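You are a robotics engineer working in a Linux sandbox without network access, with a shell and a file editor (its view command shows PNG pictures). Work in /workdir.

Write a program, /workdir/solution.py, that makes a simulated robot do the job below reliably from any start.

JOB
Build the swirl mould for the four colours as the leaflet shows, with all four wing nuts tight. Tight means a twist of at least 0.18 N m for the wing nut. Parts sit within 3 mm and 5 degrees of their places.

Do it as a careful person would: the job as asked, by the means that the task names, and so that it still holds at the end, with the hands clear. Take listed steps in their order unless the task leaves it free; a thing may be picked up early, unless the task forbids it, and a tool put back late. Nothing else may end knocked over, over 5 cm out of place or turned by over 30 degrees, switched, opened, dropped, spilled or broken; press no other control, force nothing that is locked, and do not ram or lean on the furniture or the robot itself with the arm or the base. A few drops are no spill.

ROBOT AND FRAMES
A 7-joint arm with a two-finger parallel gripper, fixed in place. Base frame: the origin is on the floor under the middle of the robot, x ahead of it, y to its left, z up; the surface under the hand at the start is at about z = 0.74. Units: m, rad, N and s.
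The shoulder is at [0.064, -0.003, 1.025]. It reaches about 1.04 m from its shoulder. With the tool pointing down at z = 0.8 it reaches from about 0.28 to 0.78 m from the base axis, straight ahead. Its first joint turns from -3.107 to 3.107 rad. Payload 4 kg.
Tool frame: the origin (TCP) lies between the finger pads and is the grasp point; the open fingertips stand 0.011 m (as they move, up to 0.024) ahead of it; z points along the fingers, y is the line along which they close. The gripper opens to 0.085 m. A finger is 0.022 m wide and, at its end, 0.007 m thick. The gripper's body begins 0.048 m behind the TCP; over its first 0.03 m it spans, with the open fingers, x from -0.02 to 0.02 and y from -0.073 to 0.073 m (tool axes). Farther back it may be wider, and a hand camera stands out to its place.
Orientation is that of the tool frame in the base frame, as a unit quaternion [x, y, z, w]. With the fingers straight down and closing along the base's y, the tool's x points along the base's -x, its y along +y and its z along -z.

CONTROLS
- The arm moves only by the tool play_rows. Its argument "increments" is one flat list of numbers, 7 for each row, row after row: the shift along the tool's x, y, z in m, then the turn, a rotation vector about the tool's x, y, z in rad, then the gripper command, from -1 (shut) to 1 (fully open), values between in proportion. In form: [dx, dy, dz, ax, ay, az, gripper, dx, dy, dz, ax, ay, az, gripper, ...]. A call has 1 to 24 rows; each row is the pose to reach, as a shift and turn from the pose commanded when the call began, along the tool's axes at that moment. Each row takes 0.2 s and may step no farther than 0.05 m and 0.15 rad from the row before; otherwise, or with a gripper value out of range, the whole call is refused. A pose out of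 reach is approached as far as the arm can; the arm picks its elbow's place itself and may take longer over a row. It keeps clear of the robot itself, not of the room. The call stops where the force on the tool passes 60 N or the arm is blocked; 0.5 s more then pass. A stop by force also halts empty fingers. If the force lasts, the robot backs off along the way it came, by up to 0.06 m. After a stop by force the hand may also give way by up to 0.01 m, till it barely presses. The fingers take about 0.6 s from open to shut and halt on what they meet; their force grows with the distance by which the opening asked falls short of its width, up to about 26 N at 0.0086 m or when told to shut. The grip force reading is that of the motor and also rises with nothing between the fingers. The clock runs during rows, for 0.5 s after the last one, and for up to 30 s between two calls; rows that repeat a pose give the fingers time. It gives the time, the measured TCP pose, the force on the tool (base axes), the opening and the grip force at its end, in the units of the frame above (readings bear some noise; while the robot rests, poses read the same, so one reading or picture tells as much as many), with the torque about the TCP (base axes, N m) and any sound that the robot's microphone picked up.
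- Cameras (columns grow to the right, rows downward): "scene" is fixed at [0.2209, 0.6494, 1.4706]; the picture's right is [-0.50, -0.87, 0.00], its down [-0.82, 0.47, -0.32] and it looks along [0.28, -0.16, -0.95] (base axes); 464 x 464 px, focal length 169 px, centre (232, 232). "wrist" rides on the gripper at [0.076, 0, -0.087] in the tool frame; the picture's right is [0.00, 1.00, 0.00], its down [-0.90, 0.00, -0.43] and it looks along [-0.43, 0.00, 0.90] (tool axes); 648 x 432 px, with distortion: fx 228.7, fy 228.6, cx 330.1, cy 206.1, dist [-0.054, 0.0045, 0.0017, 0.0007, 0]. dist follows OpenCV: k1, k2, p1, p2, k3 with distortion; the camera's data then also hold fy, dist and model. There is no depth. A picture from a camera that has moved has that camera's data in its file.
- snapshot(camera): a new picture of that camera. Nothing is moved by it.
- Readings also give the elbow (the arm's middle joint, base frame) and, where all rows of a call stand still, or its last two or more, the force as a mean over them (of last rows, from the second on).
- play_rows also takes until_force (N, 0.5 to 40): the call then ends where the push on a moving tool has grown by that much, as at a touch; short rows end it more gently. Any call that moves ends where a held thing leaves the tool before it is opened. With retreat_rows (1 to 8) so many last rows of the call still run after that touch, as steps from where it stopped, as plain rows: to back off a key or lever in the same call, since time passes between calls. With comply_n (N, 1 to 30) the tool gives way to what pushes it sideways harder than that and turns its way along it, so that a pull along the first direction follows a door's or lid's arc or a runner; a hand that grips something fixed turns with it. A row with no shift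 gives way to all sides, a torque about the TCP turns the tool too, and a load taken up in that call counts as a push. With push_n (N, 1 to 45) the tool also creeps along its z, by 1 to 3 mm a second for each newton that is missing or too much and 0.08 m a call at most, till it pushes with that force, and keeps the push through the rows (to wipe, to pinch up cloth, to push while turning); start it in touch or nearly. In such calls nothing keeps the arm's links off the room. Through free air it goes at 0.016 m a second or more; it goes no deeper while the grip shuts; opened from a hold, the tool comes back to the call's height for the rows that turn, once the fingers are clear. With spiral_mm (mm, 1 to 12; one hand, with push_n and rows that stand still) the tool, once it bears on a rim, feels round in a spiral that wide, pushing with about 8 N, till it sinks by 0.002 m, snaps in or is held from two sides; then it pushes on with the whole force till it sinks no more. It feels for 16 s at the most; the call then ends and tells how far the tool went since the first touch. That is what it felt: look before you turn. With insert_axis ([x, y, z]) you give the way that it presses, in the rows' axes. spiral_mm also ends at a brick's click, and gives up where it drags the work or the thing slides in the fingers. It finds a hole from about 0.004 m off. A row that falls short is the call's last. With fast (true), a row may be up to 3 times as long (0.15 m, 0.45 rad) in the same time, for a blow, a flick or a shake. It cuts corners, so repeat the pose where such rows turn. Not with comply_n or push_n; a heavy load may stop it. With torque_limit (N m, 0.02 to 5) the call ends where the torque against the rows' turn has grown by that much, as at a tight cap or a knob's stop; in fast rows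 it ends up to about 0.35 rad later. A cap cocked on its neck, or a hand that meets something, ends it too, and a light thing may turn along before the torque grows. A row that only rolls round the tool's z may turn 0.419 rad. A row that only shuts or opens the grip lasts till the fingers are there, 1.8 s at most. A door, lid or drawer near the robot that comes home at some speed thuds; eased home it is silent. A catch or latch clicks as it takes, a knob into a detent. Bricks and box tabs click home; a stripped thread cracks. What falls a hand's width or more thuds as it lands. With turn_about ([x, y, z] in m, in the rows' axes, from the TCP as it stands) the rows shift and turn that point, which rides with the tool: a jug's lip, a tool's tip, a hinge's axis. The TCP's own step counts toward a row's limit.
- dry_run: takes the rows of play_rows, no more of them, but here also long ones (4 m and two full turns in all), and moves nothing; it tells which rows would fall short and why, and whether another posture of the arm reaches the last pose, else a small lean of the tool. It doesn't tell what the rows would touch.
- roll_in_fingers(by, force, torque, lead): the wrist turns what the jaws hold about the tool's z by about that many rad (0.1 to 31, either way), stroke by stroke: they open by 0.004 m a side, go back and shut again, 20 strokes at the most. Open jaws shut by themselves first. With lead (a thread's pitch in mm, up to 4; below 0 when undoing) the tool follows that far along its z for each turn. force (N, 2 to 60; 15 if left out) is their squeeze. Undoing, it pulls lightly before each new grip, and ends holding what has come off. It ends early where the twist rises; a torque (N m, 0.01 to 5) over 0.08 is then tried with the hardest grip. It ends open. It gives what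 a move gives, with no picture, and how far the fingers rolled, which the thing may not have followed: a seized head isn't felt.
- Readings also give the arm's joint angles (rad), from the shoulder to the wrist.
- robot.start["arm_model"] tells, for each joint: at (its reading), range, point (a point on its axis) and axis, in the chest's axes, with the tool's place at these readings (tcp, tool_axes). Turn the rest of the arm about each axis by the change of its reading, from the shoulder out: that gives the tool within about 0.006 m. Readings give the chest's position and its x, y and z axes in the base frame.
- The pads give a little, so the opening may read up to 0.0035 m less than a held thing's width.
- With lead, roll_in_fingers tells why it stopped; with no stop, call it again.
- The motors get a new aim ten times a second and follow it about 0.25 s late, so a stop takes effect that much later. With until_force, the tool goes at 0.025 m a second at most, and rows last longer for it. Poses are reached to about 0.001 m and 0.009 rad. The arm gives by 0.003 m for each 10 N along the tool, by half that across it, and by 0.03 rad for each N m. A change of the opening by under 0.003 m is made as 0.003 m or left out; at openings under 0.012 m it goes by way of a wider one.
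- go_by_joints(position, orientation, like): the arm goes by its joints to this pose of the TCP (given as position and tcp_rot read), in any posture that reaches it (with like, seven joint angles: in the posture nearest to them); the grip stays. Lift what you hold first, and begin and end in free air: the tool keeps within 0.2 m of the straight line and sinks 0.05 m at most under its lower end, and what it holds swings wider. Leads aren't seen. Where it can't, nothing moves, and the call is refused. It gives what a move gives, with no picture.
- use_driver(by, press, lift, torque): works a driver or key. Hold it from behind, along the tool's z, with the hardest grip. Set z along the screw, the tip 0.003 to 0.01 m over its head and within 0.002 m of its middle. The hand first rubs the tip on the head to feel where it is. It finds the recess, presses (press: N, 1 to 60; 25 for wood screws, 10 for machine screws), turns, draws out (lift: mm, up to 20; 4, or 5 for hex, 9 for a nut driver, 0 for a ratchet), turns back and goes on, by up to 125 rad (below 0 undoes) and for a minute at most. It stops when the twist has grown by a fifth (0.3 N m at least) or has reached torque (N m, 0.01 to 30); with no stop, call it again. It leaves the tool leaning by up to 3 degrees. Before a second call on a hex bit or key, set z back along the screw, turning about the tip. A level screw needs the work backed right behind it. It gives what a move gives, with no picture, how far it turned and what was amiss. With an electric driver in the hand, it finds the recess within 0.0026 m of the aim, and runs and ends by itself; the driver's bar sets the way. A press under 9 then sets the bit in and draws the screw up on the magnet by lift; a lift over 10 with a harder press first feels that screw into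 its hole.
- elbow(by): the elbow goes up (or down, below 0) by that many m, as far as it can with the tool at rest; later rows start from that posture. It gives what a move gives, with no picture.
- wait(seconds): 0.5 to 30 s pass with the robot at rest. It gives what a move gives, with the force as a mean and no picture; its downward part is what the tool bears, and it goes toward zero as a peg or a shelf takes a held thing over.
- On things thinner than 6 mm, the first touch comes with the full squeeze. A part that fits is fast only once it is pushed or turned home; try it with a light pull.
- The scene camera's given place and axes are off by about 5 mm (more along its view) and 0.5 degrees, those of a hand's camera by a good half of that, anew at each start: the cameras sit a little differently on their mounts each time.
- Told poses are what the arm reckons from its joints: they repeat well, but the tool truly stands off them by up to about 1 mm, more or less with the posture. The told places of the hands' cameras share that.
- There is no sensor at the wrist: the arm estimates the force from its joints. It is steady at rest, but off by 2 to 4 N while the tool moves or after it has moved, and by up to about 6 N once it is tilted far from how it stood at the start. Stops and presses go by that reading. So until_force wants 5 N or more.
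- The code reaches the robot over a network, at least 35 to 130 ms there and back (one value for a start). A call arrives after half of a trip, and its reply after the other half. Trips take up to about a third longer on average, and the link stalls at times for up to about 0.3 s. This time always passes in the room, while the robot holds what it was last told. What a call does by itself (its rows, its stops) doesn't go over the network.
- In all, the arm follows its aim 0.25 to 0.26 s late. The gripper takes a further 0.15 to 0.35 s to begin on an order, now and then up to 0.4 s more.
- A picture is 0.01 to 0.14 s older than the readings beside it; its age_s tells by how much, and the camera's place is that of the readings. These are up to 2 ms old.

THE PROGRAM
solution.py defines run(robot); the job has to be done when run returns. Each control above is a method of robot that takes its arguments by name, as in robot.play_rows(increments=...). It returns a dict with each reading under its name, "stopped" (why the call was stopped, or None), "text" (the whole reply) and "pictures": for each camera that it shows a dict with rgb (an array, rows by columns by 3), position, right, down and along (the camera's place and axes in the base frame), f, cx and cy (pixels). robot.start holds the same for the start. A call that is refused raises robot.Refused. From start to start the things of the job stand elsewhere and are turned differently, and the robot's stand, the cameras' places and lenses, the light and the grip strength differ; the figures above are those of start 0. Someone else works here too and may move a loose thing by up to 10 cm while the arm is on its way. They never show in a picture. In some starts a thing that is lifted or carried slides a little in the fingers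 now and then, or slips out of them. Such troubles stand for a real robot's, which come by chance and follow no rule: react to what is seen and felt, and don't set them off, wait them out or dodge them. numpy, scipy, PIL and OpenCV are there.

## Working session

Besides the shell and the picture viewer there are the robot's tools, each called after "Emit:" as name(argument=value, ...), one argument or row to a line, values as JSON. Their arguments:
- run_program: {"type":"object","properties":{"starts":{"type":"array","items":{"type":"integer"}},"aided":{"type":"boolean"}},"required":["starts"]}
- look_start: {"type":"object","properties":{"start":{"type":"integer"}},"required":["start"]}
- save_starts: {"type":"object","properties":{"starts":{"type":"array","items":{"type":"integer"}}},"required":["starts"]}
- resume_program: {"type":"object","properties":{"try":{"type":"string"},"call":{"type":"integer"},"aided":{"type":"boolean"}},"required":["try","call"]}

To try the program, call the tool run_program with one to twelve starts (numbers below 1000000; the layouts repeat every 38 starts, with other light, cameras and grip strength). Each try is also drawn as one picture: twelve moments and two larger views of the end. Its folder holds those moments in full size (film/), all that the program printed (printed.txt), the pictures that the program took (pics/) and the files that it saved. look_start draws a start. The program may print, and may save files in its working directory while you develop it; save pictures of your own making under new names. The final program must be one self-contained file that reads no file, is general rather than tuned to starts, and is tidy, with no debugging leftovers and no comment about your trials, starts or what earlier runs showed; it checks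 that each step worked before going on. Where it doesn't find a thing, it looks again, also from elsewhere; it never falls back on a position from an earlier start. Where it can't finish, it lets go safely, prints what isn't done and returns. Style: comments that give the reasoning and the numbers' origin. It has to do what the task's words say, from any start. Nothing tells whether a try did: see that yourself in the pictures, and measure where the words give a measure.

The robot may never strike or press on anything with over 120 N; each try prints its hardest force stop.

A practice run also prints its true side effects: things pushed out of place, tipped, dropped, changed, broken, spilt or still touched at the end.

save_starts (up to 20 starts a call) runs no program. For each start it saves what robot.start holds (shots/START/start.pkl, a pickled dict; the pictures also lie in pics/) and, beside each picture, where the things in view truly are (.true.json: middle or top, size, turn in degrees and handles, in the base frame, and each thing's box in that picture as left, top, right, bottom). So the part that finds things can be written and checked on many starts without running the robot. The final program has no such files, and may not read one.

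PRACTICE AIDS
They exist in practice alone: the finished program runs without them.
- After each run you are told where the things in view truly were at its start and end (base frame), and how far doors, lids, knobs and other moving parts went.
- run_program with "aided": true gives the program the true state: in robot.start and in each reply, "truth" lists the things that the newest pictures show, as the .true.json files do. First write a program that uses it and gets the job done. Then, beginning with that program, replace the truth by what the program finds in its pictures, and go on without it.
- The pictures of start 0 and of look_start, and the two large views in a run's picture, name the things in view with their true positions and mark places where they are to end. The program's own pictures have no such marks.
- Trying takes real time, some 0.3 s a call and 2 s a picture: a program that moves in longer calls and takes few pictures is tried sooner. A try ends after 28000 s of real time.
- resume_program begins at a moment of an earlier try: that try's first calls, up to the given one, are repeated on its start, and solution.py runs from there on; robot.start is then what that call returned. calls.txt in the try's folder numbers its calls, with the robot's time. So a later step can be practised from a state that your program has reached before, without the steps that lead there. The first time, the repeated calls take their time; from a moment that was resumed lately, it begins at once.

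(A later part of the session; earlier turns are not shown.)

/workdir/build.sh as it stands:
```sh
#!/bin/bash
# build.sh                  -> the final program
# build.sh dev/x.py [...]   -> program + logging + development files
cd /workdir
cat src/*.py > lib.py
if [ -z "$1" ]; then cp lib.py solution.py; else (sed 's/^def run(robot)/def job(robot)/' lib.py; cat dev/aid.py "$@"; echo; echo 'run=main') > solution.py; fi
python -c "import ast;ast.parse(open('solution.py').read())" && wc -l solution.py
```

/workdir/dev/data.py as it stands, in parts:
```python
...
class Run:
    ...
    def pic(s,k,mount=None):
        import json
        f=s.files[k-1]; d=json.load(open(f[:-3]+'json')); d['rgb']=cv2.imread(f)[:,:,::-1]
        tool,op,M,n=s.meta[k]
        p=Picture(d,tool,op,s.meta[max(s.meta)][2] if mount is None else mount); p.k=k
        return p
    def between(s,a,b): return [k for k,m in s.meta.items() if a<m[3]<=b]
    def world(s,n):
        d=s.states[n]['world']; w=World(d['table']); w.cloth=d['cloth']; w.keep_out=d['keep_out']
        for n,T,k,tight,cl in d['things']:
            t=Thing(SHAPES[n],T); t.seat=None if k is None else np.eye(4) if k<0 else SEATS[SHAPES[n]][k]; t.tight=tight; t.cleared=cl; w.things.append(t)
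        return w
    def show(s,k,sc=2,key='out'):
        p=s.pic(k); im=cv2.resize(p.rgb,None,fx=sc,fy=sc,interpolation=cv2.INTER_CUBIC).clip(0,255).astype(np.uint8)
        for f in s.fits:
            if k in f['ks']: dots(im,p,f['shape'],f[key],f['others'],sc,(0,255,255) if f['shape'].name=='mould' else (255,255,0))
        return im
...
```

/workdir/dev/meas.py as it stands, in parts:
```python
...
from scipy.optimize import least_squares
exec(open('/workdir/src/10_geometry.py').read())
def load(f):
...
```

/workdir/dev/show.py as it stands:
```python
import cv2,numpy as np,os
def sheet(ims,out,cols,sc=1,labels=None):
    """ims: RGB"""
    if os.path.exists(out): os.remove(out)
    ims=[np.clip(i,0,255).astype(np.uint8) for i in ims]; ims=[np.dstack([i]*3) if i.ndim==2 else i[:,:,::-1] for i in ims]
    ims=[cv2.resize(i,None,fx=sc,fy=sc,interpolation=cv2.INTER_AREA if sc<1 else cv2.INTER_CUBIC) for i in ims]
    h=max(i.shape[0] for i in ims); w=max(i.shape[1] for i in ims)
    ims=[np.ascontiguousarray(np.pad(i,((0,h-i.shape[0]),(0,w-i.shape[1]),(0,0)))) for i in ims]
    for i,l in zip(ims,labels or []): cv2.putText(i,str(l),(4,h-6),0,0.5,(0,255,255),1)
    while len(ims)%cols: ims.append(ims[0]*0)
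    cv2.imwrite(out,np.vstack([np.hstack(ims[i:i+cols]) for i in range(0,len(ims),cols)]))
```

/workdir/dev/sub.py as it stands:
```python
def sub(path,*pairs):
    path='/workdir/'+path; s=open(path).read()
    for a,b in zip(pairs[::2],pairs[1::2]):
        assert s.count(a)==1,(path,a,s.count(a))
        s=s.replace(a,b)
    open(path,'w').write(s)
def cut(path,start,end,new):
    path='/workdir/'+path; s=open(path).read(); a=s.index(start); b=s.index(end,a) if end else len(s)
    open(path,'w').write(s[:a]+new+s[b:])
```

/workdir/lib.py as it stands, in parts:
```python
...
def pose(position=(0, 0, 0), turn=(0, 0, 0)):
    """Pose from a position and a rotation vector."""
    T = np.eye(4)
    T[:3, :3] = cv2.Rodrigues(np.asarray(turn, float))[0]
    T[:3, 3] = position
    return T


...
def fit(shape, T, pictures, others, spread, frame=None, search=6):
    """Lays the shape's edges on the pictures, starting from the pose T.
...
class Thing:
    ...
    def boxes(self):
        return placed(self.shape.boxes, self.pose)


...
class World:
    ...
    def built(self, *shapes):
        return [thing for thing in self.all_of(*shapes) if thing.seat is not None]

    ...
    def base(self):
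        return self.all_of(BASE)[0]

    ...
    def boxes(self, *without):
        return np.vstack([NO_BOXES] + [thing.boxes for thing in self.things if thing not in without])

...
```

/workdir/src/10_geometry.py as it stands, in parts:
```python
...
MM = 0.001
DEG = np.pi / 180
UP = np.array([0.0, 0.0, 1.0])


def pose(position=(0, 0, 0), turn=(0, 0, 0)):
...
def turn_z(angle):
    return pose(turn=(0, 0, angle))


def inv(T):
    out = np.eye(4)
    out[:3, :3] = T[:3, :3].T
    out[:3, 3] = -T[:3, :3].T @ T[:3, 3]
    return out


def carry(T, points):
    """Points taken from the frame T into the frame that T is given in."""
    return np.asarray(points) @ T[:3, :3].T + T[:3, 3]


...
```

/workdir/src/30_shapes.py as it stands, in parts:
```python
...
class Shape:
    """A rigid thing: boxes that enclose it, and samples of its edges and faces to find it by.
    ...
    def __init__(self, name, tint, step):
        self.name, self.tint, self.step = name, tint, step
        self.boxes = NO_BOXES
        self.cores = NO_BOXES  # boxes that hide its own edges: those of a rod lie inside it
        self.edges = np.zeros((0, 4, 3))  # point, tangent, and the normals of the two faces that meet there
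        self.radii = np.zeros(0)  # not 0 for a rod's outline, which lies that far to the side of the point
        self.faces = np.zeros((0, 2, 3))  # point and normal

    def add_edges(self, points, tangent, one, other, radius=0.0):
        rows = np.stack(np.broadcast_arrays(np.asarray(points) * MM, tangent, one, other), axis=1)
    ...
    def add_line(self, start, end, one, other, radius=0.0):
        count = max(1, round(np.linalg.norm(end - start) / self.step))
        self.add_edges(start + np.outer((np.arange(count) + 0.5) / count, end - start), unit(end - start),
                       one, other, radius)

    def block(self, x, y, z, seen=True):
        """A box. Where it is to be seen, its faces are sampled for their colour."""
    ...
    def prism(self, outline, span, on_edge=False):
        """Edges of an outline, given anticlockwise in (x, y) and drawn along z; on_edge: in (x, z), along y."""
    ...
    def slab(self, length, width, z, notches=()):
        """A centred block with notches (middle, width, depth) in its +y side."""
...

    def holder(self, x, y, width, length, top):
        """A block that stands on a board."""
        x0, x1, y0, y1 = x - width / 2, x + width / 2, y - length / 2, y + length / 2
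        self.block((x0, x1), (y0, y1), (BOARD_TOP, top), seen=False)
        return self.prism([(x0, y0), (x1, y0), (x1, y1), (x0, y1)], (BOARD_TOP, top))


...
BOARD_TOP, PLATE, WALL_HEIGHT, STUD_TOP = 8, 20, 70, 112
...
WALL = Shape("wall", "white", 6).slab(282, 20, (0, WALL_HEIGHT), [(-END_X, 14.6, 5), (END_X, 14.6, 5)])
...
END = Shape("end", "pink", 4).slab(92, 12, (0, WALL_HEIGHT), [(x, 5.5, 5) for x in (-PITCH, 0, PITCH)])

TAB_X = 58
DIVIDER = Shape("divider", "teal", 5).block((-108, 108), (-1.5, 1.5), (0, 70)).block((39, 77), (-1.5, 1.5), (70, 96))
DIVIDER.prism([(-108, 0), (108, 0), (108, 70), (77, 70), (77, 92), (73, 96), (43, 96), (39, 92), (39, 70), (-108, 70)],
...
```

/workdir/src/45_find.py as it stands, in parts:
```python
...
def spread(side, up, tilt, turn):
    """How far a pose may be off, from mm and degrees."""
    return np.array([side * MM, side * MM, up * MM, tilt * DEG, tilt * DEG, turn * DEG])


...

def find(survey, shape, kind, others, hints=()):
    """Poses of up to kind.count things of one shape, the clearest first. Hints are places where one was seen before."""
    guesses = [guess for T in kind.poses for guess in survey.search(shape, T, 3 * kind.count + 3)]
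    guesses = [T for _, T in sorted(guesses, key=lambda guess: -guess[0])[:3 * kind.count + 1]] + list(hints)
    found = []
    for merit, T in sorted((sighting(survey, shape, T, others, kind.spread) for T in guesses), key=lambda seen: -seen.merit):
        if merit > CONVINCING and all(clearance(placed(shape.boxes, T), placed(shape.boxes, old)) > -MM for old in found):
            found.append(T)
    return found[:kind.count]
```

```bash
cd /workdir; cat dev/aid.py dev/data.py dev/quick.py dev/full.py lg.sh dev/sub.py; ls runs | tail -8; ls dev
```

```text
import pickle, time, sys, traceback
LOG=open('log.txt','w')
def log(*a):
    print(*a,file=LOG,flush=True)
KIND={'mould base':BASE,'brass pin':PIN,'long mould wall':WALL,'slotted mould end':END,'divider':DIVIDER,'spacer comb':COMB,'clamp bar':BAR,'wing nut':NUT,'divider board':DIVIDER_BOARD,'mould wall board':WALL_BOARD,'swirl mould leaflet':LEAFLET}
def fmt(T): return f"{np.round(T[:3,3]/MM,1).tolist()} {np.round(rotvec(T)/DEG,1).tolist()}"
TRUTH={}
class Spy:
    def __init__(s,robot):
        s.r=robot; s.start=robot.start; s.Refused=robot.Refused; s.n=0; s.truth=[]; s.t=0
    def __getattr__(s,name):
        f=getattr(s.r,name)
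        def g(**k):
            o=f(**k); s.n+=1
            if name=='snapshot':
                tr=o.get('truth',[]); s.truth=tr['things'] if isinstance(tr,dict) else tr
                log(f'#{s.n} snapshot')
            elif name=='dry_run': log(f'#{s.n} dry',o['text'])
            else:
                s.t=o['time_s']
                kk={a:b for a,b in k.items() if a!='increments'}
                log(f"#{s.n} {name} {len(k.get('increments',[]))//7} {kk or ''} t={o['time_s']} p={o['position']} F={o['force']} M={o['ft_torque']} op={o['opening']} ff={o['finger_force']} j3={o['joint angles'][2]} {(o['stopped'] or '')[:90]}",{a:b for a,b in o.items() if a not in('stopped','text','time_s','position','tcp_rot','force','ft_torque','opening','finger_force','joint angles','elbow','chest position','chest axes','pictures','truth') and not a.startswith(('joints allow','stopped in','mean force'))} or '')
            return o
        return g
_fit=fit; FITS=open('fits.pkl','wb'); NPIC=[0]; QUIET=[0]
_look=Hands.look
def look(self):
    p=_look(self); NPIC[0]+=1; p.k=NPIC[0]
    pickle.dump(('pic',p.k,p.tool,p.opening,self.mount,self.robot.n,self.robot.truth),FITS); FITS.flush()
    return p
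Hands.look=look
def fit(shape,T,pictures,others,spread,axes=None,search=6,**k):
    f=_fit(shape,T,pictures,others,spread,axes,search,**k)
    if len(pictures)<3 and not QUIET[0] and hasattr(pictures[0],'k'):
        log(f'   fit {shape.name} p{pictures[0].k} n={f.count} s={f.support:.2f} d={fmt(inv(T)@f.pose)}')
        pickle.dump(('fit',[p.k for p in pictures],shape.name if shape.name!='mould' else (shape.edges.astype(np.float32),shape.radii.astype(np.float32),shape.cores),T,others.astype(np.float32),spread,axes,search,f.pose,f.support),FITS); FITS.flush()
    return f
_find=find
def find(*a,**k):
    QUIET[0]+=1
    try: return _find(*a,**k)
    finally: QUIET[0]-=1
def freeze(w):
    return dict(table=w.table,cloth=w.cloth,keep_out=w.keep_out,things=[(t.shape.name,t.pose,None if t.seat is None else (-1 if t.shape is BASE else [s is t.seat for s in SEATS[t.shape]].index(True)),t.tight,t.cleared) for t in w.things])
def thaw(d):
    w=World(d['table']); w.cloth=d['cloth']; w.keep_out=d['keep_out']; S={s.name:s for s in KIND.values()}
    for n,T,k,tight,cl in d['things']:
        t=Thing(S[n],T); t.seat=None if k is None else np.eye(4) if k<0 else SEATS[S[n]][k]; t.tight=tight; t.cleared=cl; w.things.append(t)
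    return w
def save_state(h,tag):
    if not h.world: return
    d=dict(world=freeze(h.world),mount=h.mount,aim=h.arm.aim,tcp=h.arm.tcp,jaws=h.arm.jaws,n=h.robot.n,wood=h.wood,rounds=h.rounds,release=h.release,grip=h.grip,taken=h.taken,grasp=h.grasp and tuple(h.grasp),held=h.world.things.index(h.held) if h.held in h.world.things else None,k=NPIC[0])
    pickle.dump(('state',h.robot.n,tag,d),FITS); FITS.flush()
def load_state(h,run,n):
    f=open(f'/workdir/runs/{run}/fits.pkl','rb')
    while 1:
        r=pickle.load(f)
        if r[0]=='state' and r[1]==n: break
    d=r[3]; h.world=thaw(d['world']); h.arm.aim=d['aim']; h.arm.jaws=d['jaws']; h.robot.n=n
    for k in ('mount','wood','rounds','release','grip','taken'): setattr(h,k,d[k])
    h.grasp=d['grasp'] and Grasp(*d['grasp']); h.held=None if d['held'] is None else h.world.things[d['held']]
def wrap_method(name,before=None,after=None,quiet=0):
    f=getattr(Builder,name)
    def g(self,*a,**k):
        if before: before(self,*a)
        QUIET[0]+=quiet
        try: o=f(self,*a,**k)
        finally: QUIET[0]-=quiet
        if after: after(self,o,*a)
        return o
    setattr(Builder,name,g)
def lean(T): return round(np.degrees(np.arccos(np.clip(-T[2,2],-1,1))))
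def verror(h,t):
    c=[x for x in h.robot.truth if KIND.get(x['name']) is t.shape]
    if not c: return ''
    m=middle(t.shape,t.pose); x=min(c,key=lambda x:np.linalg.norm(m-x['centre']))
    return f"err={np.round((m-x['centre'])/MM,1).tolist()} tilt {x['tilt']}/{np.degrees(np.arccos(np.clip(t.pose[2,2],-1,1))):.0f} yaw {x['yaw']}/{heading(t.pose[:3,0])/DEG:.1f}"
wrap_method('step',lambda h:(save_state(h,'step'),log(f'=== STEP call {h.robot.n} t={h.robot.t} built {len(h.world.built())}')))
wrap_method('look_round',lambda h:(save_state(h,'round'),log(f'=== ROUND call {h.robot.n}')),lambda h,o:log('=== STOCK',' '.join(f'{s.name}:{len(h.world.all_of(s))}' for s in KIND.values() if len(h.world.all_of(s))!=(KINDS[s].count if s in KINDS else 1)) or 'complete'))
wrap_method('back_off',lambda h:(save_state(h,'back'),log(f'=== BACK call {h.robot.n}',repr(sys.exception()))))
wrap_method('holds_on',None,lambda h,o,t:log('=== holds',t.shape.name,len(o),verror(h,t)))
wrap_method('take',lambda h,t,m:log('=== take',t.shape.name,'lean',lean(m.take.part@m.grasp.pose),lean(m.leave.part@m.grasp.pose),'w',m.grasp.width,'open',round(m.take.opening,4),round(m.leave.opening,4),'cost',round(m.cost,2)))
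wrap_method('set_down',lambda h,l:log('=== set_down',fmt(l.part)))
wrap_method('haul',lambda h,p:log('=== haul',np.round(gap(p[0],p[-1]),3)))
wrap_method('locate_nut',None,lambda h,o,t,p:log('=== nut height',round(o/MM,1),verror(h,t)),1)
_run=None
def main(robot):
    try: job(Spy(robot))
    except Exception: log(traceback.format_exc()); print(traceback.format_exc()[-600:])
import sys,pickle; sys.path.insert(0,'/workdir'); sys.path.insert(0,'/workdir/dev')
from lib import *
import lib
from show import sheet
np.set_printoptions(suppress=True,linewidth=200,precision=3)
KIND={'mould base':BASE,'brass pin':PIN,'long mould wall':WALL,'slotted mould end':END,'divider':DIVIDER,'spacer comb':COMB,'clamp bar':BAR,'wing nut':NUT,'divider board':DIVIDER_BOARD,'mould wall board':WALL_BOARD,'swirl mould leaflet':LEAFLET}
def true_pose(t):
    s=KIND[t['name']]; T=pose(t['centre'],(0,0,t['yaw']*DEG))
    if s is BAR: T=T@turn_z(np.pi/2)
    if s is LEAFLET: return at_height(T,0.74)@shift(0,-0.0965,0.003)@turn_x(55*DEG)
    if t['tilt']>45: T=T@turn_x(np.pi/2)
    return T@shift(z=-t['size'][2]/2)
def tcp_of(r): return pose(r['position'],Rotation.from_quat(r['tcp_rot']).as_rotvec())
def load(i):
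    d=pickle.load(open(f'/workdir/data/s{i}.pkl','rb'))
    M=inv(tcp_of(d['start']))@camera_place(d['start']['pictures']['wrist'])
    pics=[Picture(x['pic'],tcp_of(x['reply']),x['reply']['opening'],M) for x in d['data']]
    th=[(KIND[t['name']],true_pose(t),t) for t in d['truth'] if t['name'] in KIND]
    return pics,th,M,d
def draw(pic,items,others=None,sc=2,col=(255,255,0)):
    im=cv2.resize(pic.rgb,None,fx=sc,fy=sc,interpolation=cv2.INTER_CUBIC).clip(0,255).astype(np.uint8)
    for k,it in enumerate(items):
        s,T=it[:2]
        o=np.vstack([NO_BOXES]+[placed(x[0].boxes,x[1]) for j,x in enumerate(items) if j!=k])
        P,_=seen_edges(s,T,pic,o)
        for u in (pic.project(carry(T,P))+0.5)*sc-0.5: cv2.circle(im,(int(u[0]*16),int(u[1]*16)),12,col,-1,cv2.LINE_AA,4)
    return im
def wire(im,pic,boxes,sc=2,col=(255,0,0)):
    for b in boxes:
        c=corners(b[None])
        for i,j in itertools.combinations(range(8),2):
            if bin(i^j).count('1')==1:
                u=(pic.project(np.linspace(c[i],c[j],6))+0.5)*sc-0.5
                if pic.inside(u/sc,-100).all(): cv2.polylines(im,[(u*16).astype(np.int32)],False,col,1,cv2.LINE_AA,4)
    return im
def things(i):
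    import json
    th={}
    for c in ('scene','wrist'):
        for t in json.load(open(f'/workdir/shots/{i}/pics/000_{c}.true.json'))['things']:
            th[(t['name'],tuple(t['centre']))]=t
    return [(KIND[t['name']],true_pose(t),t) for t in th.values() if t['name'] in KIND]
COL={'base':(150,150,160),'wall':(255,255,255),'pin':(255,200,0),'end':(255,100,160),'divider':(0,200,200),'comb':(120,90,60),'bar':(200,200,255),'nut':(255,60,60),'leaflet':(200,200,120)}
def topview(items,extra=(),sc=500,x0=-0.25,y0=-0.55,n=1.5):
    im=np.zeros((int(n*sc),int(n*sc),3),np.uint8)
    px=lambda P:(np.c_[(y0+n-P[:,1])*sc,(x0+n-P[:,0])*sc]*16).astype(np.int32)
    cv2.circle(im,tuple(int(v) for v in px(SHOULDER[None])[0]),int(0.70*sc*16),(0,90,0),1,cv2.LINE_AA,4)
    for boxes,col in [(placed(it[0].boxes,it[1]),COL.get(it[0].name,(70,90,130))) for it in items]+list(extra):
        for b in boxes: cv2.polylines(im,[cv2.convexHull(px(corners(b[None])))],True,col,1,cv2.LINE_AA,4)
    return im
def table_from_scene(st):
    sc=st['pictures']['scene']
    p=Picture(sc,np.eye(4),0.085,camera_place(sc))
    xs=np.arange(-0.8,1.5,0.005); X,Y=np.meshgrid(xs,xs)
    px=p.project(np.dstack([X,Y,0*X+TABLE])); o=sample(p.rgb,px)*p.inside(px)[...,None]
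    l=np.log(o+4); a=l[...,0]-l[...,1]; b=l[...,1]-l[...,2]
    m=((a>0.08)&(a<0.6)&(b>0.15)&(b<0.75)).astype(np.uint8)
    m=cv2.morphologyEx(m,cv2.MORPH_OPEN,np.ones((5,5)))
    n,lab,stt,c=cv2.connectedComponentsWithStats(cv2.dilate(m,np.ones((9,9))))
    k=1+np.argmax(stt[1:,4])
    pts=np.c_[X[(lab==k)&(m>0)],Y[(lab==k)&(m>0)]].astype(np.float32)
    r=cv2.minAreaRect(pts); ang=round(r[2]%90/45)%2*45*DEG
    u=np.array([np.cos(ang),np.sin(ang)]); v=np.array([-u[1],u[0]])
    far=np.percentile(pts@u,99.8); right=np.percentile(pts@v,0.3)
    return pose((*((far-0.4)*u+(right+0.66)*v),TABLE),(0,0,ang)),np.array([0.4,0.66])
def true_world(i):
    import os
    st=pickle.load(open(f'/workdir/shots/{i}/start.pkl','rb'))
    w=World(table_from_scene(st)[0]); th=things(i)
    if os.path.exists(f'/workdir/data/w{i}.pkl'): w.table,w.cloth,_=pickle.load(open(f'/workdir/data/w{i}.pkl','rb'))
    if os.path.exists(f'/workdir/data/s{i}.pkl'):
        for x in load(i)[1]:
            if not any(y[0] is x[0] and np.linalg.norm(np.subtract(x[2]['centre'],y[2]['centre']))<0.004 for y in th): th.append(x)
    w.things=[Thing(s,T) for s,T,t in th]
    def frame(P,Q):
        P=np.array(P)*MM; Q=np.array(Q); a=heading(Q[1]-Q[0])-heading(P[1]-P[0])
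        T=turn_z(a); return moved(T,(*(Q.mean(0)[:2]-carry(T,(*P.mean(0),0))[:2]),TABLE))
    side=lambda t:t.pose[:3,3]@w.table[:3,1]; depth=lambda t:t.pose[:3,3]@w.table[:3,0]
    if not w.all_of(WALL_BOARD): w.things.append(Thing(WALL_BOARD,frame([(35,-75),(35,75)],[t.pose[:3,3] for t in sorted(w.all_of(END),key=depth)])))
    if not w.all_of(DIVIDER_BOARD): w.things.append(Thing(DIVIDER_BOARD,frame([(103,0),(27,0)],[t.pose[:3,3] for t in sorted(w.all_of(DIVIDER),key=side)[::2]])))
    if not w.all_of(LEAFLET): w.things.append(Thing(LEAFLET,w.table@shift(0.07,0.05)@turn_z(-np.pi/2)@shift(z=0.003)@turn_x(55*DEG)))
    w.base.seat=np.eye(4)
    return w
SHAPES={s.name:s for s in KIND.values()}
class Run:
    def __init__(s,name):
        import glob
        s.dir=f'/workdir/runs/{name}'; s.files=sorted(glob.glob(s.dir+'/pics/*_wrist.png')); s.meta={}; s.fits=[]; s.states={}; s.truth={}
        f=open(s.dir+'/fits.pkl','rb')
        try:
            while 1:
                r=pickle.load(f)
                if r[0]=='pic': s.meta[r[1]]=r[2:6]; s.truth[r[1]]=r[6] if len(r)>6 else []
                elif r[0]=='state': s.states[r[1]]=dict(r[3],tag=r[2])
                else:
                    sh=SHAPES[r[2]] if isinstance(r[2],str) else Shape('mould','grey',0)
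                    if sh.name=='mould': sh.edges,sh.radii,sh.boxes=[x.astype(float) for x in r[2]]; sh.cores=sh.boxes
                    s.fits.append(dict(k=r[1][0],ks=r[1],shape=sh,T=r[3],others=r[4].astype(float),spread=r[5],axes=r[6],search=r[7],out=r[8],support=r[9]))
        except EOFError: pass
        s.files=s.files[len(s.files)-len(s.meta):]
    def pic(s,k,mount=None):
        import json
        f=s.files[k-1]; d=json.load(open(f[:-3]+'json')); d['rgb']=cv2.imread(f)[:,:,::-1]
        tool,op,M,n=s.meta[k]
        p=Picture(d,tool,op,s.meta[max(s.meta)][2] if mount is None else mount); p.k=k
        return p
    def between(s,a,b): return [k for k,m in s.meta.items() if a<m[3]<=b]
    def world(s,n):
        d=s.states[n]['world']; w=World(d['table']); w.cloth=d['cloth']; w.keep_out=d['keep_out']
        for n,T,k,tight,cl in d['things']:
            t=Thing(SHAPES[n],T); t.seat=None if k is None else np.eye(4) if k<0 else SEATS[SHAPES[n]][k]; t.tight=tight; t.cleared=cl; w.things.append(t)
        return w
    def show(s,k,sc=2,key='out'):
        p=s.pic(k); im=cv2.resize(p.rgb,None,fx=sc,fy=sc,interpolation=cv2.INTER_CUBIC).clip(0,255).astype(np.uint8)
        for f in s.fits:
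            if k in f['ks']: dots(im,p,f['shape'],f[key],f['others'],sc,(0,255,255) if f['shape'].name=='mould' else (255,255,0))
        return im
def dots(im,p,shape,T,others,sc,col):
    P,_=seen_edges(shape,T,p,others)
    for u in (p.project(carry(T,P))+0.5)*sc-0.5: cv2.circle(im,(int(u[0]*16),int(u[1]*16)),14,col,-1,cv2.LINE_AA,4)
    return im
# screw down only the first nut
_sd=Builder.screw_down
def screw_down(self,nut):
    if any(t.tight for t in self.world.built(NUT)): nut.tight=True
    else: _sd(self,nut)
Builder.screw_down=screw_down

#!/bin/bash
# lg.sh run from to
sed -n "$2,$3p" runs/$1/log.txt | sed 's/play_rows/pr/; s/ j3=[-0-9.]*//; s/M=\[[^]]*\] //; s/{.mean force.*//; s/.until_force.: /uf/; s/the force on the tool changed by about/dF/; s/, /,/g' | grep -v snapshot | cut -c1-${4:-130}
def sub(path,*pairs):
    path='/workdir/'+path; s=open(path).read()
    for a,b in zip(pairs[::2],pairs[1::2]):
        assert s.count(a)==1,(path,a,s.count(a))
        s=s.replace(a,b)
    open(path,'w').write(s)
def cut(path,start,end,new):
    path='/workdir/'+path; s=open(path).read(); a=s.index(start); b=s.index(end,a) if end else len(s)
    open(path,'w').write(s[:a]+new+s[b:])
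018_start0
019_start0
020_start0
021_start0
022_start38
022_start39
022_start40
022_start48
B0.npy
M0.npy
aid.py
col.py
collect.py
data.py
e1.py
full.py
m1.py
m2.py
m3.py
m4.py
main1.py
meas.py
mounts.pkl
nut1.py
nut2.py
nut3.py
nut4.py
nut5.py
nut6.py
quick.py
show.py
sim.py
sub.py
t1.py
t10.py
t11.py
t2.py
t3.py
t4.py
t5.py
t6.py
t7.py
t8.py
t9.py
t_find.py
t_tab.py
tmp.py
tmp_n.py
x0.pkl
```

```bash
cd /workdir/dev; cat > tmp.py <<'E'
from data import *
for name in ('022_start38','022_start39'):
    r=Run(name)
    for n in sorted(r.states):
        w=r.world(n)
        if w.things: print(n,len(w.built()),f"{np.linalg.det(w.base.pose[:3,:3])-1:.1e}",end=' | ')
    print()
E
OMP_NUM_THREADS=1 python tmp.py; grep -n '^===' ../runs/022_start38/log.txt | cut -c1-170 | head -90
```

```text
30 1 1.3e-15 | 52 2 1.0e-14 | 63 2 3.2e-14 | 66 2 3.2e-14 | 95 2 9.7e-14 | 106 2 5.8e-13 | 126 2 5.8e-13 | 137 2 3.5e-12 | 174 3 2.2e-10 | 199 4 1.8e-09 | 224 5 1.4e-08 | 248 6 1.1e-07 | 274 7 9.1e-07 | 299 8 7.3e-06 | 322 9 5.8e-05 | 345 10 4.7e-04 | 369 11 3.7e-03 | 392 12 3.0e-02 | 408 12 6.2e-02 | 409 12 6.2e-02 | 437 12 6.2e-02 | 438 12 6.2e-02 | 467 12 6.2e-02 | 468 12 6.2e-02 | 497 12 6.2e-02 | 498 12 6.2e-02 | 526 12 6.2e-02 | 527 12 6.2e-02 | 555 12 6.2e-02 | 556 12 6.2e-02 | 586 12 6.2e-02 | 587 12 6.2e-02 | 615 12 6.2e-02 | 616 12 6.2e-02 | 644 12 6.2e-02 | 645 12 6.2e-02 | 
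30 1 -3.3e-16 | 41 1 -3.3e-16 | 44 1 -3.3e-16 | 72 1 -5.6e-16 | 95 1 -2.1e-15 | 96 1 -2.1e-15 | 124 1 -6.2e-15 | 139 2 -5.0e-14 | 150 2 -3.0e-13 | 176 3 -2.4e-12 | 200 4 -1.9e-11 | 224 5 -1.5e-10 | 247 6 -1.2e-09 | 274 7 -9.8e-09 | 298 8 -7.9e-08 | 321 9 -6.3e-07 | 347 10 -1.0e-05 | 369 11 -8.0e-05 | 391 12 -6.4e-04 | 401 12 -6.4e-04 | 404 12 -6.4e-04 | 434 12 -1.3e-03 | 439 12 -1.3e-03 | 442 12 -1.3e-03 | 474 12 -2.6e-03 | 479 12 -2.6e-03 | 482 12 -2.6e-03 | 514 12 -5.1e-03 | 519 12 -5.1e-03 | 522 12 -5.1e-03 | 554 12 -1.0e-02 | 559 12 -1.0e-02 | 562 12 -1.0e-02 | 594 12 -2.0e-02 | 599 12 -2.0e-02 | 602 12 -2.0e-02 | 636 12 -2.0e-02 | 637 12 -2.0e-02 | 664 12 -2.0e-02 | 665 12 -2.0e-02 | 
1:=== ROUND call 0
32:=== STOCK complete
33:=== STEP call 30 t=44.1 built 1
40:=== holds wall 23 err=[-0.0, -0.1, 0.0] tilt 0/0 yaw 45.0/45.2
41:=== take wall lean 0 0 w 0.02 open 0.042 0.042 cost 0.0
72:=== STEP call 52 t=112.8 built 2
73:=== haul [0.024 0.084]
74:=== take wall lean 0 0 w 0.02 open 0.042 0.042 cost 0.0
88:=== BACK call 63 Trouble('the mould is not where it was')
92:=== ROUND call 66
122:=== STOCK complete
123:=== STEP call 95 t=184.0 built 2
124:=== haul [0.005 0.017]
125:=== take wall lean 0 0 w 0.02 open 0.042 0.042 cost 0.0
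140:=== STEP call 106 t=233.0 built 2
147:=== holds nut 64 err=[-0.0, -0.3, 0.3] tilt 90/90 yaw -92.0/-92.5
148:=== take nut lean 30 42 w 0.0346 open 0.0566 0.0566 cost 1.44
158:=== set_down [70.6, 559.8, 750.3] [14.1, 14.1, 89.2]
168:=== STEP call 126 t=277.4 built 2
169:=== haul [0.005 0.   ]
170:=== take wall lean 0 0 w 0.02 open 0.042 0.042 cost 0.0
185:=== STEP call 137 t=296.6 built 2
193:=== holds wall 24 err=[0.8, -0.6, 1.5] tilt 6/7 yaw 15.0/14.6
194:=== take wall lean 14 10 w 0.02 open 0.042 0.042 cost 0.12
251:=== STEP call 174 t=345.5 built 3
258:=== holds pin 120 err=[1.9, -0.8, 0.0] tilt 0/0 yaw -52.0/-118.6
259:=== take pin lean 0 0 w 0.01 open 0.032 0.032 cost 0.0
299:=== STEP call 199 t=387.2 built 4
307:=== holds pin 120 err=[0.8, -1.5, 0.0] tilt 0/0 yaw -52.0/0.8
308:=== take pin lean 10 10 w 0.01 open 0.032 0.032 cost 0.06
348:=== STEP call 224 t=428.6 built 5
355:=== holds end 34 err=[0.7, -0.4, 0.0] tilt 0/0 yaw 38.0/38.0
356:=== take end lean 0 0 w 0.012 open 0.034 0.034 cost 0.0
397:=== STEP call 248 t=466.8 built 6
404:=== holds end 59 err=[0.2, -0.8, 0.0] tilt 0/0 yaw 38.0/37.9
405:=== take end lean 0 0 w 0.012 open 0.034 0.034 cost 0.11
449:=== STEP call 274 t=517.3 built 7
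457:=== holds divider 38 err=[-0.7, -0.6, 0.0] tilt 0/0 yaw -135.0/-135.0
458:=== take divider lean 0 0 w 0.003 open 0.025 0.025 cost -0.0
500:=== STEP call 299 t=559.4 built 8
507:=== holds divider 24 err=[0.1, 0.1, 0.0] tilt 0/0 yaw 45.0/45.0
508:=== take divider lean 0 0 w 0.003 open 0.025 0.025 cost -0.0
549:=== STEP call 322 t=599.2 built 9
556:=== holds divider 24 err=[0.4, 1.5, 0.0] tilt 0/0 yaw 45.0/45.1
557:=== take divider lean 10 10 w 0.003 open 0.025 0.025 cost 0.06
598:=== STEP call 345 t=640.4 built 10
605:=== holds comb 66 err=[-0.3, 0.7, 0.0] tilt 0/0 yaw 164.0/164.6
606:=== take comb lean 0 0 w 0.022 open 0.044 0.036 cost 0.24
648:=== STEP call 369 t=676.4 built 11
655:=== holds bar 390 err=[0.2, -0.3, 0.0] tilt 0/0 yaw -45.0/-134.9
656:=== take bar lean 0 0 w 0.03 open 0.052 0.052 cost -0.01
693:=== STEP call 392 t=713.0 built 12
701:=== holds bar 80 err=[0.1, -0.5, 0.0] tilt 0/0 yaw -45.0/45.1
702:=== take bar lean 20 18 w 0.03 open 0.044 0.052 cost 1.47
720:=== BACK call 408 Trouble('the mould is not where it was')
722:=== ROUND call 409
751:=== BACK call 437 Trouble('the mould is not in sight')
753:=== ROUND call 438
783:=== BACK call 467 Trouble('the mould is not in sight')
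785:=== ROUND call 468
815:=== BACK call 497 Trouble('the mould is not in sight')
817:=== ROUND call 498
846:=== BACK call 526 Trouble('the mould is not in sight')
848:=== ROUND call 527
877:=== BACK call 555 Trouble('the mould is not in sight')
879:=== ROUND call 556
910:=== BACK call 586 Trouble('the mould is not in sight')
912:=== ROUND call 587
941:=== BACK call 615 Trouble('the mould is not in sight')
943:=== ROUND call 616
972:=== BACK call 644 Trouble('the mould is not in sight')
974:=== BACK call 645 None
```

```bash
cd /workdir; grep -n '^===' runs/022_start40/log.txt | cut -c1-170 | head -40; ls data | tr '\n' ' '; ls /workdir/*.md /workdir/*/*.md
```

```text
1:=== ROUND call 0
33:=== STOCK complete
34:=== STEP call 31 t=45.1 built 1
41:=== holds comb 42 err=[0.3, 0.2, 0.0] tilt 0/0 yaw -137.0/42.7
42:=== take comb lean 0 0 w 0.022 open 0.044 0.044 cost 0.0
50:=== set_down [655.2, -173.5, 740.0] [0.0, 0.0, 120.0]
61:=== STEP call 50 t=115.2 built 1
69:=== holds wall 43 err=[0.3, 0.0, 0.0] tilt 0/0 yaw 48.0/47.9
70:=== take wall lean 0 0 w 0.02 open 0.042 0.042 cost 0.0
102:=== STEP call 74 t=159.0 built 2
109:=== holds wall 31 err=[1.0, 0.1, 1.1] tilt 7/7 yaw -154.0/26.3
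110:=== take wall lean 7 0 w 0.02 open 0.042 0.042 cost 0.05
145:=== STEP call 99 t=203.1 built 3
153:=== holds pin 120 err=[-0.9, -0.0, 0.0] tilt 0/0 yaw -42.0/160.1
154:=== take pin lean 0 0 w 0.01 open 0.032 0.032 cost 0.0
196:=== STEP call 127 t=253.6 built 4
203:=== holds pin 120 err=[0.6, 0.1, 0.0] tilt 0/0 yaw -42.0/0.0
204:=== take pin lean 0 0 w 0.01 open 0.032 0.032 cost 0.0
243:=== STEP call 150 t=294.1 built 5
250:=== holds end 38 err=[0.7, -0.1, 0.0] tilt 0/0 yaw 48.0/47.8
251:=== take end lean 0 0 w 0.012 open 0.034 0.034 cost 0.0
356:=== BACK call 203 Trouble('the end does not go in')
358:=== ROUND call 204
393:=== STOCK complete
394:=== STEP call 238 t=408.3 built 5
503:=== BACK call 284 Trouble('the end does not go in')
505:=== ROUND call 285
540:=== STOCK complete
541:=== STEP call 319 t=533.2 built 5
601:=== BACK call 343 Trouble('the mould is not where it was')
603:=== ROUND call 344
633:=== BACK call 373 Trouble('the mould is not in sight')
635:=== ROUND call 374
664:=== BACK call 402 Trouble('the mould is not in sight')
666:=== ROUND call 403
699:=== BACK call 435 Trouble('the mould is not in sight')
701:=== ROUND call 436
730:=== BACK call 464 Trouble('the mould is not in sight')
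732:=== ROUND call 465
763:=== BACK call 495 Trouble('the mould is not in sight')
s0.pkl s1.pkl s10.pkl s11.pkl s12.pkl s13.pkl s14.pkl s17.pkl s18.pkl s19.pkl s2.pkl s22.pkl s28.pkl s3.pkl s31.pkl s33.pkl s34.pkl s35.pkl s4.pkl s5.pkl s6.pkl s7.pkl s8.pkl s9.pkl w0.pkl w1.pkl w10.pkl w11.pkl w12.pkl w13.pkl w14.pkl w17.pkl w18.pkl w19.pkl w2.pkl w22.pkl w28.pkl w3.pkl w31.pkl w33.pkl w34.pkl w35.pkl w4.pkl w5.pkl w6.pkl w7.pkl w8.pkl w9.pkl /workdir/NOTES.mdls: cannot access '/workdir/*/*.md': No such file or directory
```

```bash
cd /workdir/dev; cat > tmp.py <<'E'
from data import *
r=Run('022_start40')
ks=r.between(74,99); print(ks)
ims=[r.show(k,1) for k in ks]
ims=[r.pic(k).rgb.astype(np.uint8) for k in ks]
im=np.vstack([np.hstack(ims[:2]),np.hstack(ims[2:4])])
cv2.imwrite('/tmp/a.png',im[:,:,::-1])
E
OMP_NUM_THREADS=1 python tmp.py
```

```text
[26, 27, 28, 29, 30, 31, 32, 33]
```

View /tmp/a.png

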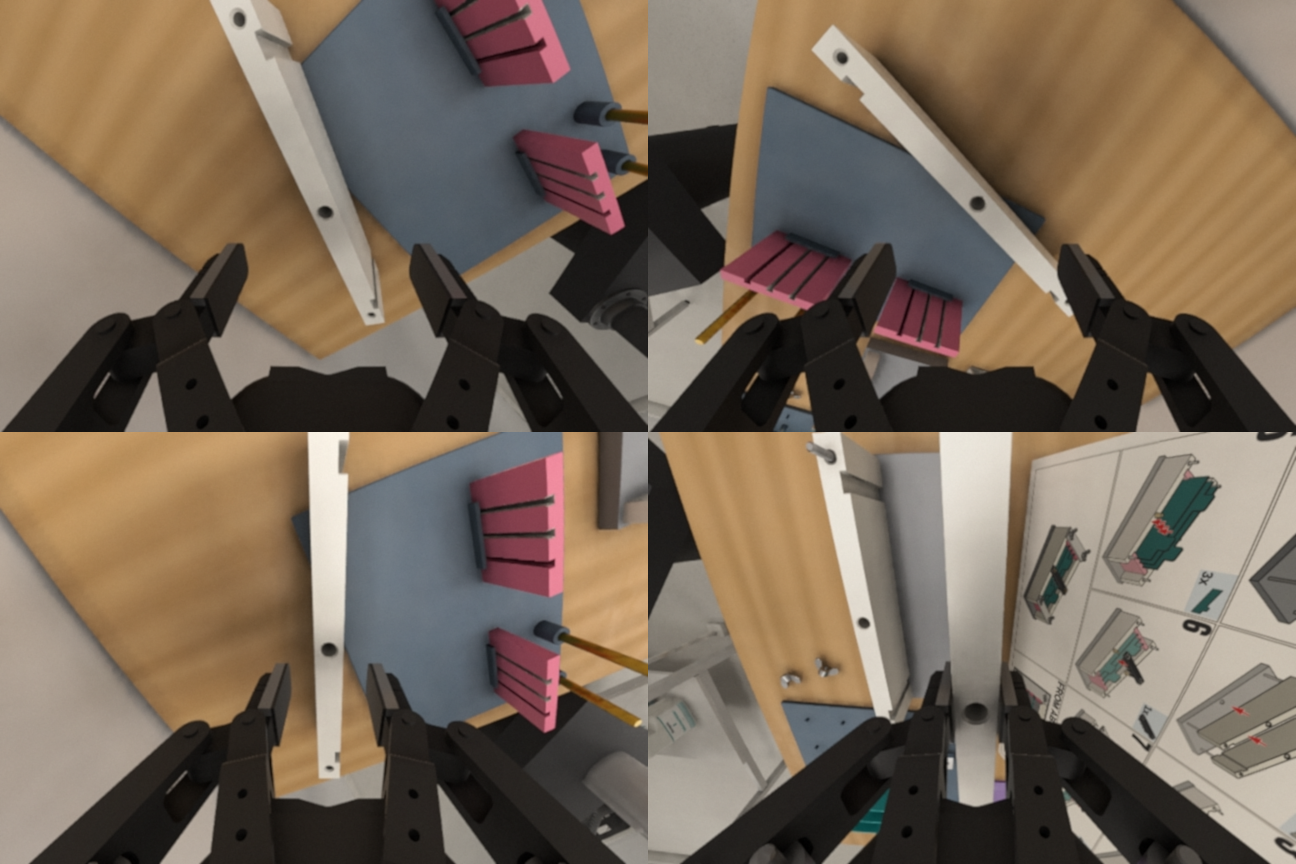

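```bash
cd /workdir/dev; cat > tmp.py <<'E'
from sub import *
cut('src/10_geometry.py','def inv(T):','def carry(','')
sub('src/10_geometry.py','UP = np.array([0.0, 0.0, 1.0])\n','UP = np.array([0.0, 0.0, 1.0])\ninv = np.linalg.inv\n')
sub('src/30_shapes.py','''TAB_X = 58
''','''# The grooves alone, finely sampled: nothing else tells the two sides of a wall or an end apart.
GROOVES = {}
for part, notches in ((WALL, WALL_NOTCHES), (END, END_NOTCHES)):
    GROOVES[part] = Shape("grooves", part.tint, 1.5)
    GROOVES[part].boxes = GROOVES[part].cores = part.boxes
    y = part.boxes[0, 4, 1] / MM
    for x, wide, deep in notches:
        GROOVES[part].prism([(x + wide / 2, y), (x + wide / 2, y - deep), (x - wide / 2, y - deep), (x - wide / 2, y)], (0, WALL_HEIGHT))

TAB_X = 58
''')
E
sed -n 1,5p ../src/10_geometry.py >/dev/null; python - <<'E'
import re
print("plan only")
E
grep -n "notch" ../src/*.py
```

```text
plan only
../src/30_shapes.py:127:    def slab(self, length, width, z, notches=()):
../src/30_shapes.py:128:        """A centred block with notches (middle, width, depth) in its +y side."""
../src/30_shapes.py:131:        for middle, wide, deep in sorted(notches, reverse=True):
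```

```bash
cd /workdir/dev; cat > tmp.py <<'E'
from sub import *
cut('src/10_geometry.py','def inv(T):','def carry(','')
sub('src/10_geometry.py','UP = np.array([0.0, 0.0, 1.0])\n','UP = np.array([0.0, 0.0, 1.0])\ninv = np.linalg.inv\n')
cut('src/30_shapes.py','    def slab(self','    def holder(','''    def slab(self, length, width, z, notches=()):
        """A centred block with notches (middle, width, depth) in its +y side."""
        x, y = length / 2, width / 2
        outline = [(-x, -y), (x, -y), (x, y)]
        if notches:
            self.grooves = Shape("grooves", self.tint, 1.5).block((-x, x), (-y, y), z, seen=False)
        for middle, wide, deep in sorted(notches, reverse=True):
            notch = [(middle + wide / 2, y), (middle + wide / 2, y - deep), (middle - wide / 2, y - deep), (middle - wide / 2, y)]
            outline += notch
            for (start, end), (height, facing) in itertools.product(zip(notch, notch[1:]), zip(z, (-UP, UP))):
                self.grooves.add_line(np.r_[start, height], np.r_[end, height], facing, facing)
            for lip in (notch[0], notch[-1]):
                self.grooves.add_line(np.r_[lip, z[0]], np.r_[lip, z[1]], (0, 1, 0), (0, 1, 0))
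        return self.block((-x, x), (-y, y), z).prism(outline + [(-x, y)], z)

''')
sub('src/30_shapes.py','''        self.faces = np.zeros((0, 2, 3))  # point and normal
''','''        self.faces = np.zeros((0, 2, 3))  # point and normal
        self.grooves = None  # a shape made of the edges of its notches alone
''')
sub('src/45_find.py','''def find(survey,''','''def right_way_round(shape, T, pictures, others):
    """Only their grooves tell the two sides of a wall or an end apart. Grooves out of sight count as undecided."""
    def shown(T):
        one = fit(shape.grooves, T, pictures, others, spread(0.3, 0.3, 0.1, 0.1), search=0)
        return (one.support * one.count + 3) / (one.count + 10)

    return max((T, T @ turn_z(np.pi)), key=shown) if shape.grooves else T


def find(survey,''')
E
python tmp.py; cd ..; ./build.sh dev/quick.py; cd dev; cat > tmp.py <<'E'
from data import *
import glob
def shown(shape,T,pictures,others):
    one = fit(shape.grooves, T, pictures, others, spread(0.3, 0.3, 0.1, 0.1), search=0)
    return round((one.support * one.count + 3) / (one.count + 10),2),one.count
for name in ['022_start38','022_start39','022_start40','022_start48']:
    r=Run(name)
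    for f in r.fits:
        if f['shape'] in (WALL,END) and (len(f['ks'])==2 or f['search']==8) and f['support']>0.5:
            pics=[r.pic(k) for k in f['ks']]
            print(name,f['shape'].name,f['ks'],round(f['support'],2),shown(f['shape'],f['out'],pics,f['others']),shown(f['shape'],f['out']@turn_z(np.pi),pics,f['others']))
E
OMP_NUM_THREADS=1 python tmp.py
```

```text
1924 solution.py
022_start38 wall [14, 15] 0.76 (np.float64(0.46), 238) (np.float64(0.05), 145)
022_start38 wall [16] 0.87 (np.float64(0.83), 32) (np.float64(0.07), 32)
022_start38 wall [22] 0.9 (np.float64(0.76), 32) (np.float64(0.07), 32)
022_start38 wall [36] 0.88 (np.float64(0.79), 32) (np.float64(0.07), 32)
022_start38 wall [42] 0.87 (np.float64(0.83), 32) (np.float64(0.07), 32)
022_start38 wall [44, 45] 0.7 (np.float64(0.84), 64) (np.float64(0.18), 186)
022_start38 wall [46] 0.87 (np.float64(0.77), 21) (np.float64(0.1), 21)
022_start38 end [72, 73] 0.75 (np.float64(0.48), 312) (np.float64(0.03), 312)
022_start38 end [74] 1.0 (np.float64(0.82), 30) (np.float64(0.08), 30)
022_start38 end [80, 81] 0.78 (np.float64(0.68), 312) (np.float64(0.07), 312)
022_start38 end [82] 0.97 (np.float64(0.82), 30) (np.float64(0.08), 30)
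022_start39 wall [29, 30] 0.84 (np.float64(0.69), 245) (np.float64(0.13), 165)
022_start39 wall [31] 0.89 (np.float64(0.81), 32) (np.float64(0.07), 32)
022_start39 wall [53] 0.91 (np.float64(0.83), 32) (np.float64(0.07), 32)
022_start39 wall [55, 56] 0.83 (np.float64(0.64), 252) (np.float64(0.08), 252)
022_start39 wall [57] 0.87 (np.float64(0.73), 16) (np.float64(0.12), 16)
022_start39 end [79, 80] 0.85 (np.float64(0.7), 312) (np.float64(0.04), 312)
022_start39 end [81] 0.95 (np.float64(0.82), 30) (np.float64(0.08), 30)
022_start39 end [87, 88] 0.81 (np.float64(0.65), 312) (np.float64(0.07), 312)
022_start39 end [89] 1.0 (np.float64(0.82), 30) (np.float64(0.08), 30)
022_start40 wall [18, 19] 0.81 (np.float64(0.53), 237) (np.float64(0.1), 146)
022_start40 wall [20] 0.93 (np.float64(0.83), 32) (np.float64(0.07), 32)
022_start40 wall [26, 27] 0.72 (np.float64(0.21), 200) (np.float64(0.63), 252)
022_start40 wall [28] 0.84 (np.float64(0.07), 32) (np.float64(0.83), 32)
022_start40 end [50, 51] 0.74 (np.float64(0.46), 312) (np.float64(0.03), 312)
022_start40 end [52] 0.98 (np.float64(0.82), 30) (np.float64(0.08), 30)
022_start48 wall [20, 21] 0.75 (np.float64(0.48), 244) (np.float64(0.11), 154)
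022_start48 wall [22] 0.94 (np.float64(0.79), 32) (np.float64(0.07), 32)
022_start48 wall [35, 36] 0.77 (np.float64(0.52), 189) (np.float64(0.06), 216)
022_start48 wall [37] 0.92 (np.float64(0.83), 32) (np.float64(0.07), 32)
022_start48 wall [43, 44] 0.86 (np.float64(0.21), 32) (np.float64(0.38), 385)
022_start48 wall [57, 58] 0.85 (np.float64(0.17), 32) (np.float64(0.44), 380)
022_start48 wall [71, 72] 0.88 (np.float64(0.21), 32) (np.float64(0.42), 384)
022_start48 wall [85, 86] 0.86 (np.float64(0.19), 32) (np.float64(0.41), 383)
022_start48 wall [99, 100] 0.84 (np.float64(0.24), 32) (np.float64(0.32), 384)
022_start48 wall [113, 114] 0.85 (np.float64(0.19), 32) (np.float64(0.34), 383)
022_start48 wall [127, 128] 0.85 (np.float64(0.26), 32) (np.float64(0.37), 384)
022_start48 wall [141, 142] 0.84 (np.float64(0.26), 32) (np.float64(0.37), 381)
```

```bash
cd /workdir; grep -n '^===' runs/022_start39/log.txt | cut -c1-150 | head -16; ./lg.sh 022_start39 34 56 170; grep -n '^===' runs/022_start48/log.txt | cut -c1-150 | head -14
```

```text
1:=== ROUND call 0
32:=== STOCK complete
33:=== STEP call 30 t=43.6 built 1
41:=== holds nut 52 err=[-0.8, -0.6, 0.3] tilt 90/90 yaw 133.0/133.3
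42:=== take nut lean 10 10 w 0.0346 open 0.0566 0.0566 cost 0.22
49:=== BACK call 41 Trouble('the fingers missed the nut')
53:=== ROUND call 44
82:=== STOCK complete
83:=== STEP call 72 t=146.7 built 1
90:=== holds wall 27 err=[-0.3, -0.1, 0.0] tilt 0/0 yaw 46.0/45.7
91:=== take wall lean 0 0 w 0.02 open 0.042 0.042 cost 0.0
119:=== BACK call 95 Trouble('the arm did not get where it should (it fell short)')
121:=== ROUND call 96
150:=== STOCK complete
151:=== STEP call 124 t=256.5 built 1
181:=== STEP call 139 t=307.6 built 2
#31 pr 24  t=79.1 p=[0.3297,0.4578,0.8363] F=[-0.2,-1.4,1.0] op=0.0852 ff=0.1  
#32 pr 1  t=79.9 p=[0.3301,0.4577,0.8154] F=[-1.8,-0.5,-0.8] op=0.0852 ff=0.0  
#34 pr 24  t=85.5 p=[0.3305,0.4568,0.8145] F=[0.4,0.1,0.1] op=0.0852 ff=0.1  
#35 pr 2  t=86.5 p=[0.3297,0.4565,0.8146] F=[-0.4,-0.1,0.0] op=0.0852 ff=0.1  
   fit nut p14 n=260 s=0.68 d=[0.1,0.0,-0.0] [0.1,-0.1,0.2]
=== holds nut 52 err=[-0.8,-0.6,0.3] tilt 90/90 yaw 133.0/133.3
=== take nut lean 10 10 w 0.0346 open 0.0566 0.0566 cost 0.22
#37 pr 23  t=93.4 p=[0.3437,0.4858,0.8264] F=[0.8,-1.2,-0.1] op=0.0571 ff=0.0  
   fit nut p16 n=151 s=0.60 d=[0.2,0.0,-0.2] [0.0,-0.7,0.0]
#39 pr 1  t=94.3 p=[0.3475,0.4885,0.8019] F=[-0.8,-0.1,-0.6] op=0.0571 ff=0.1  
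#40 pr 6 {uf7} t=96.4 p=[0.3512,0.4921,0.7676] F=[-0.5,-0.9,0.6] op=0.0571 ff=0.1  
#41 pr 5  t=98.8 p=[0.3513,0.4924,0.7673] F=[-0.3,-1.3,0.4] op=0.0 ff=25.6  
=== BACK call 41 Trouble('the fingers missed the nut')
#42 pr 5  t=101.0 p=[0.3513,0.4924,0.7673] F=[-0.4,-1.3,0.3] op=0.0564 ff=0.1  
#43 pr 4  t=102.3 p=[0.3434,0.4851,0.8267] F=[-0.5,0.3,-0.2] op=0.0564 ff=0.2  
#44 pr 9  t=104.8 p=[0.3435,0.485,0.9611] F=[0.9,0.0,-2.0] op=0.0564 ff=0.0  
=== ROUND call 44
#45 pr 13  t=108.4 p=[0.0608,0.4201,0.9803] F=[0.8,0.3,-1.2] op=0.0852 ff=0.0  
#47 pr 9  t=110.9 p=[0.2104,0.3919,0.9804] F=[-1.2,0.3,0.6] op=0.0852 ff=0.0  
1:=== ROUND call 0
20:=== BACK call 18 Trouble("the arm did not get where it should (stopped in row 24: the arm was blocked (arm near the robot's body); the commanded po
22:=== ROUND call 19
53:=== STOCK complete
54:=== STEP call 49 t=69.6 built 1
61:=== holds wall 35 err=[0.5, -1.2, 0.0] tilt 0/0 yaw 44.0/44.1
62:=== take wall lean 0 0 w 0.02 open 0.042 0.042 cost 0.0
72:=== BACK call 62 Trouble('the arm did not get where it should (stopped in row 14: the held thing left the tool; the commanded pose is now the measu
74:=== ROUND call 63
102:=== STOCK end:1
103:=== STEP call 90 t=166.4 built 1
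110:=== holds wall 43 err=[0.3, -1.0, 0.0] tilt 0/0 yaw -146.0/-145.9
111:=== take wall lean 0 0 w 0.02 open 0.042 0.042 cost 0.0
143:=== STEP call 113 t=230.7 built 2
```

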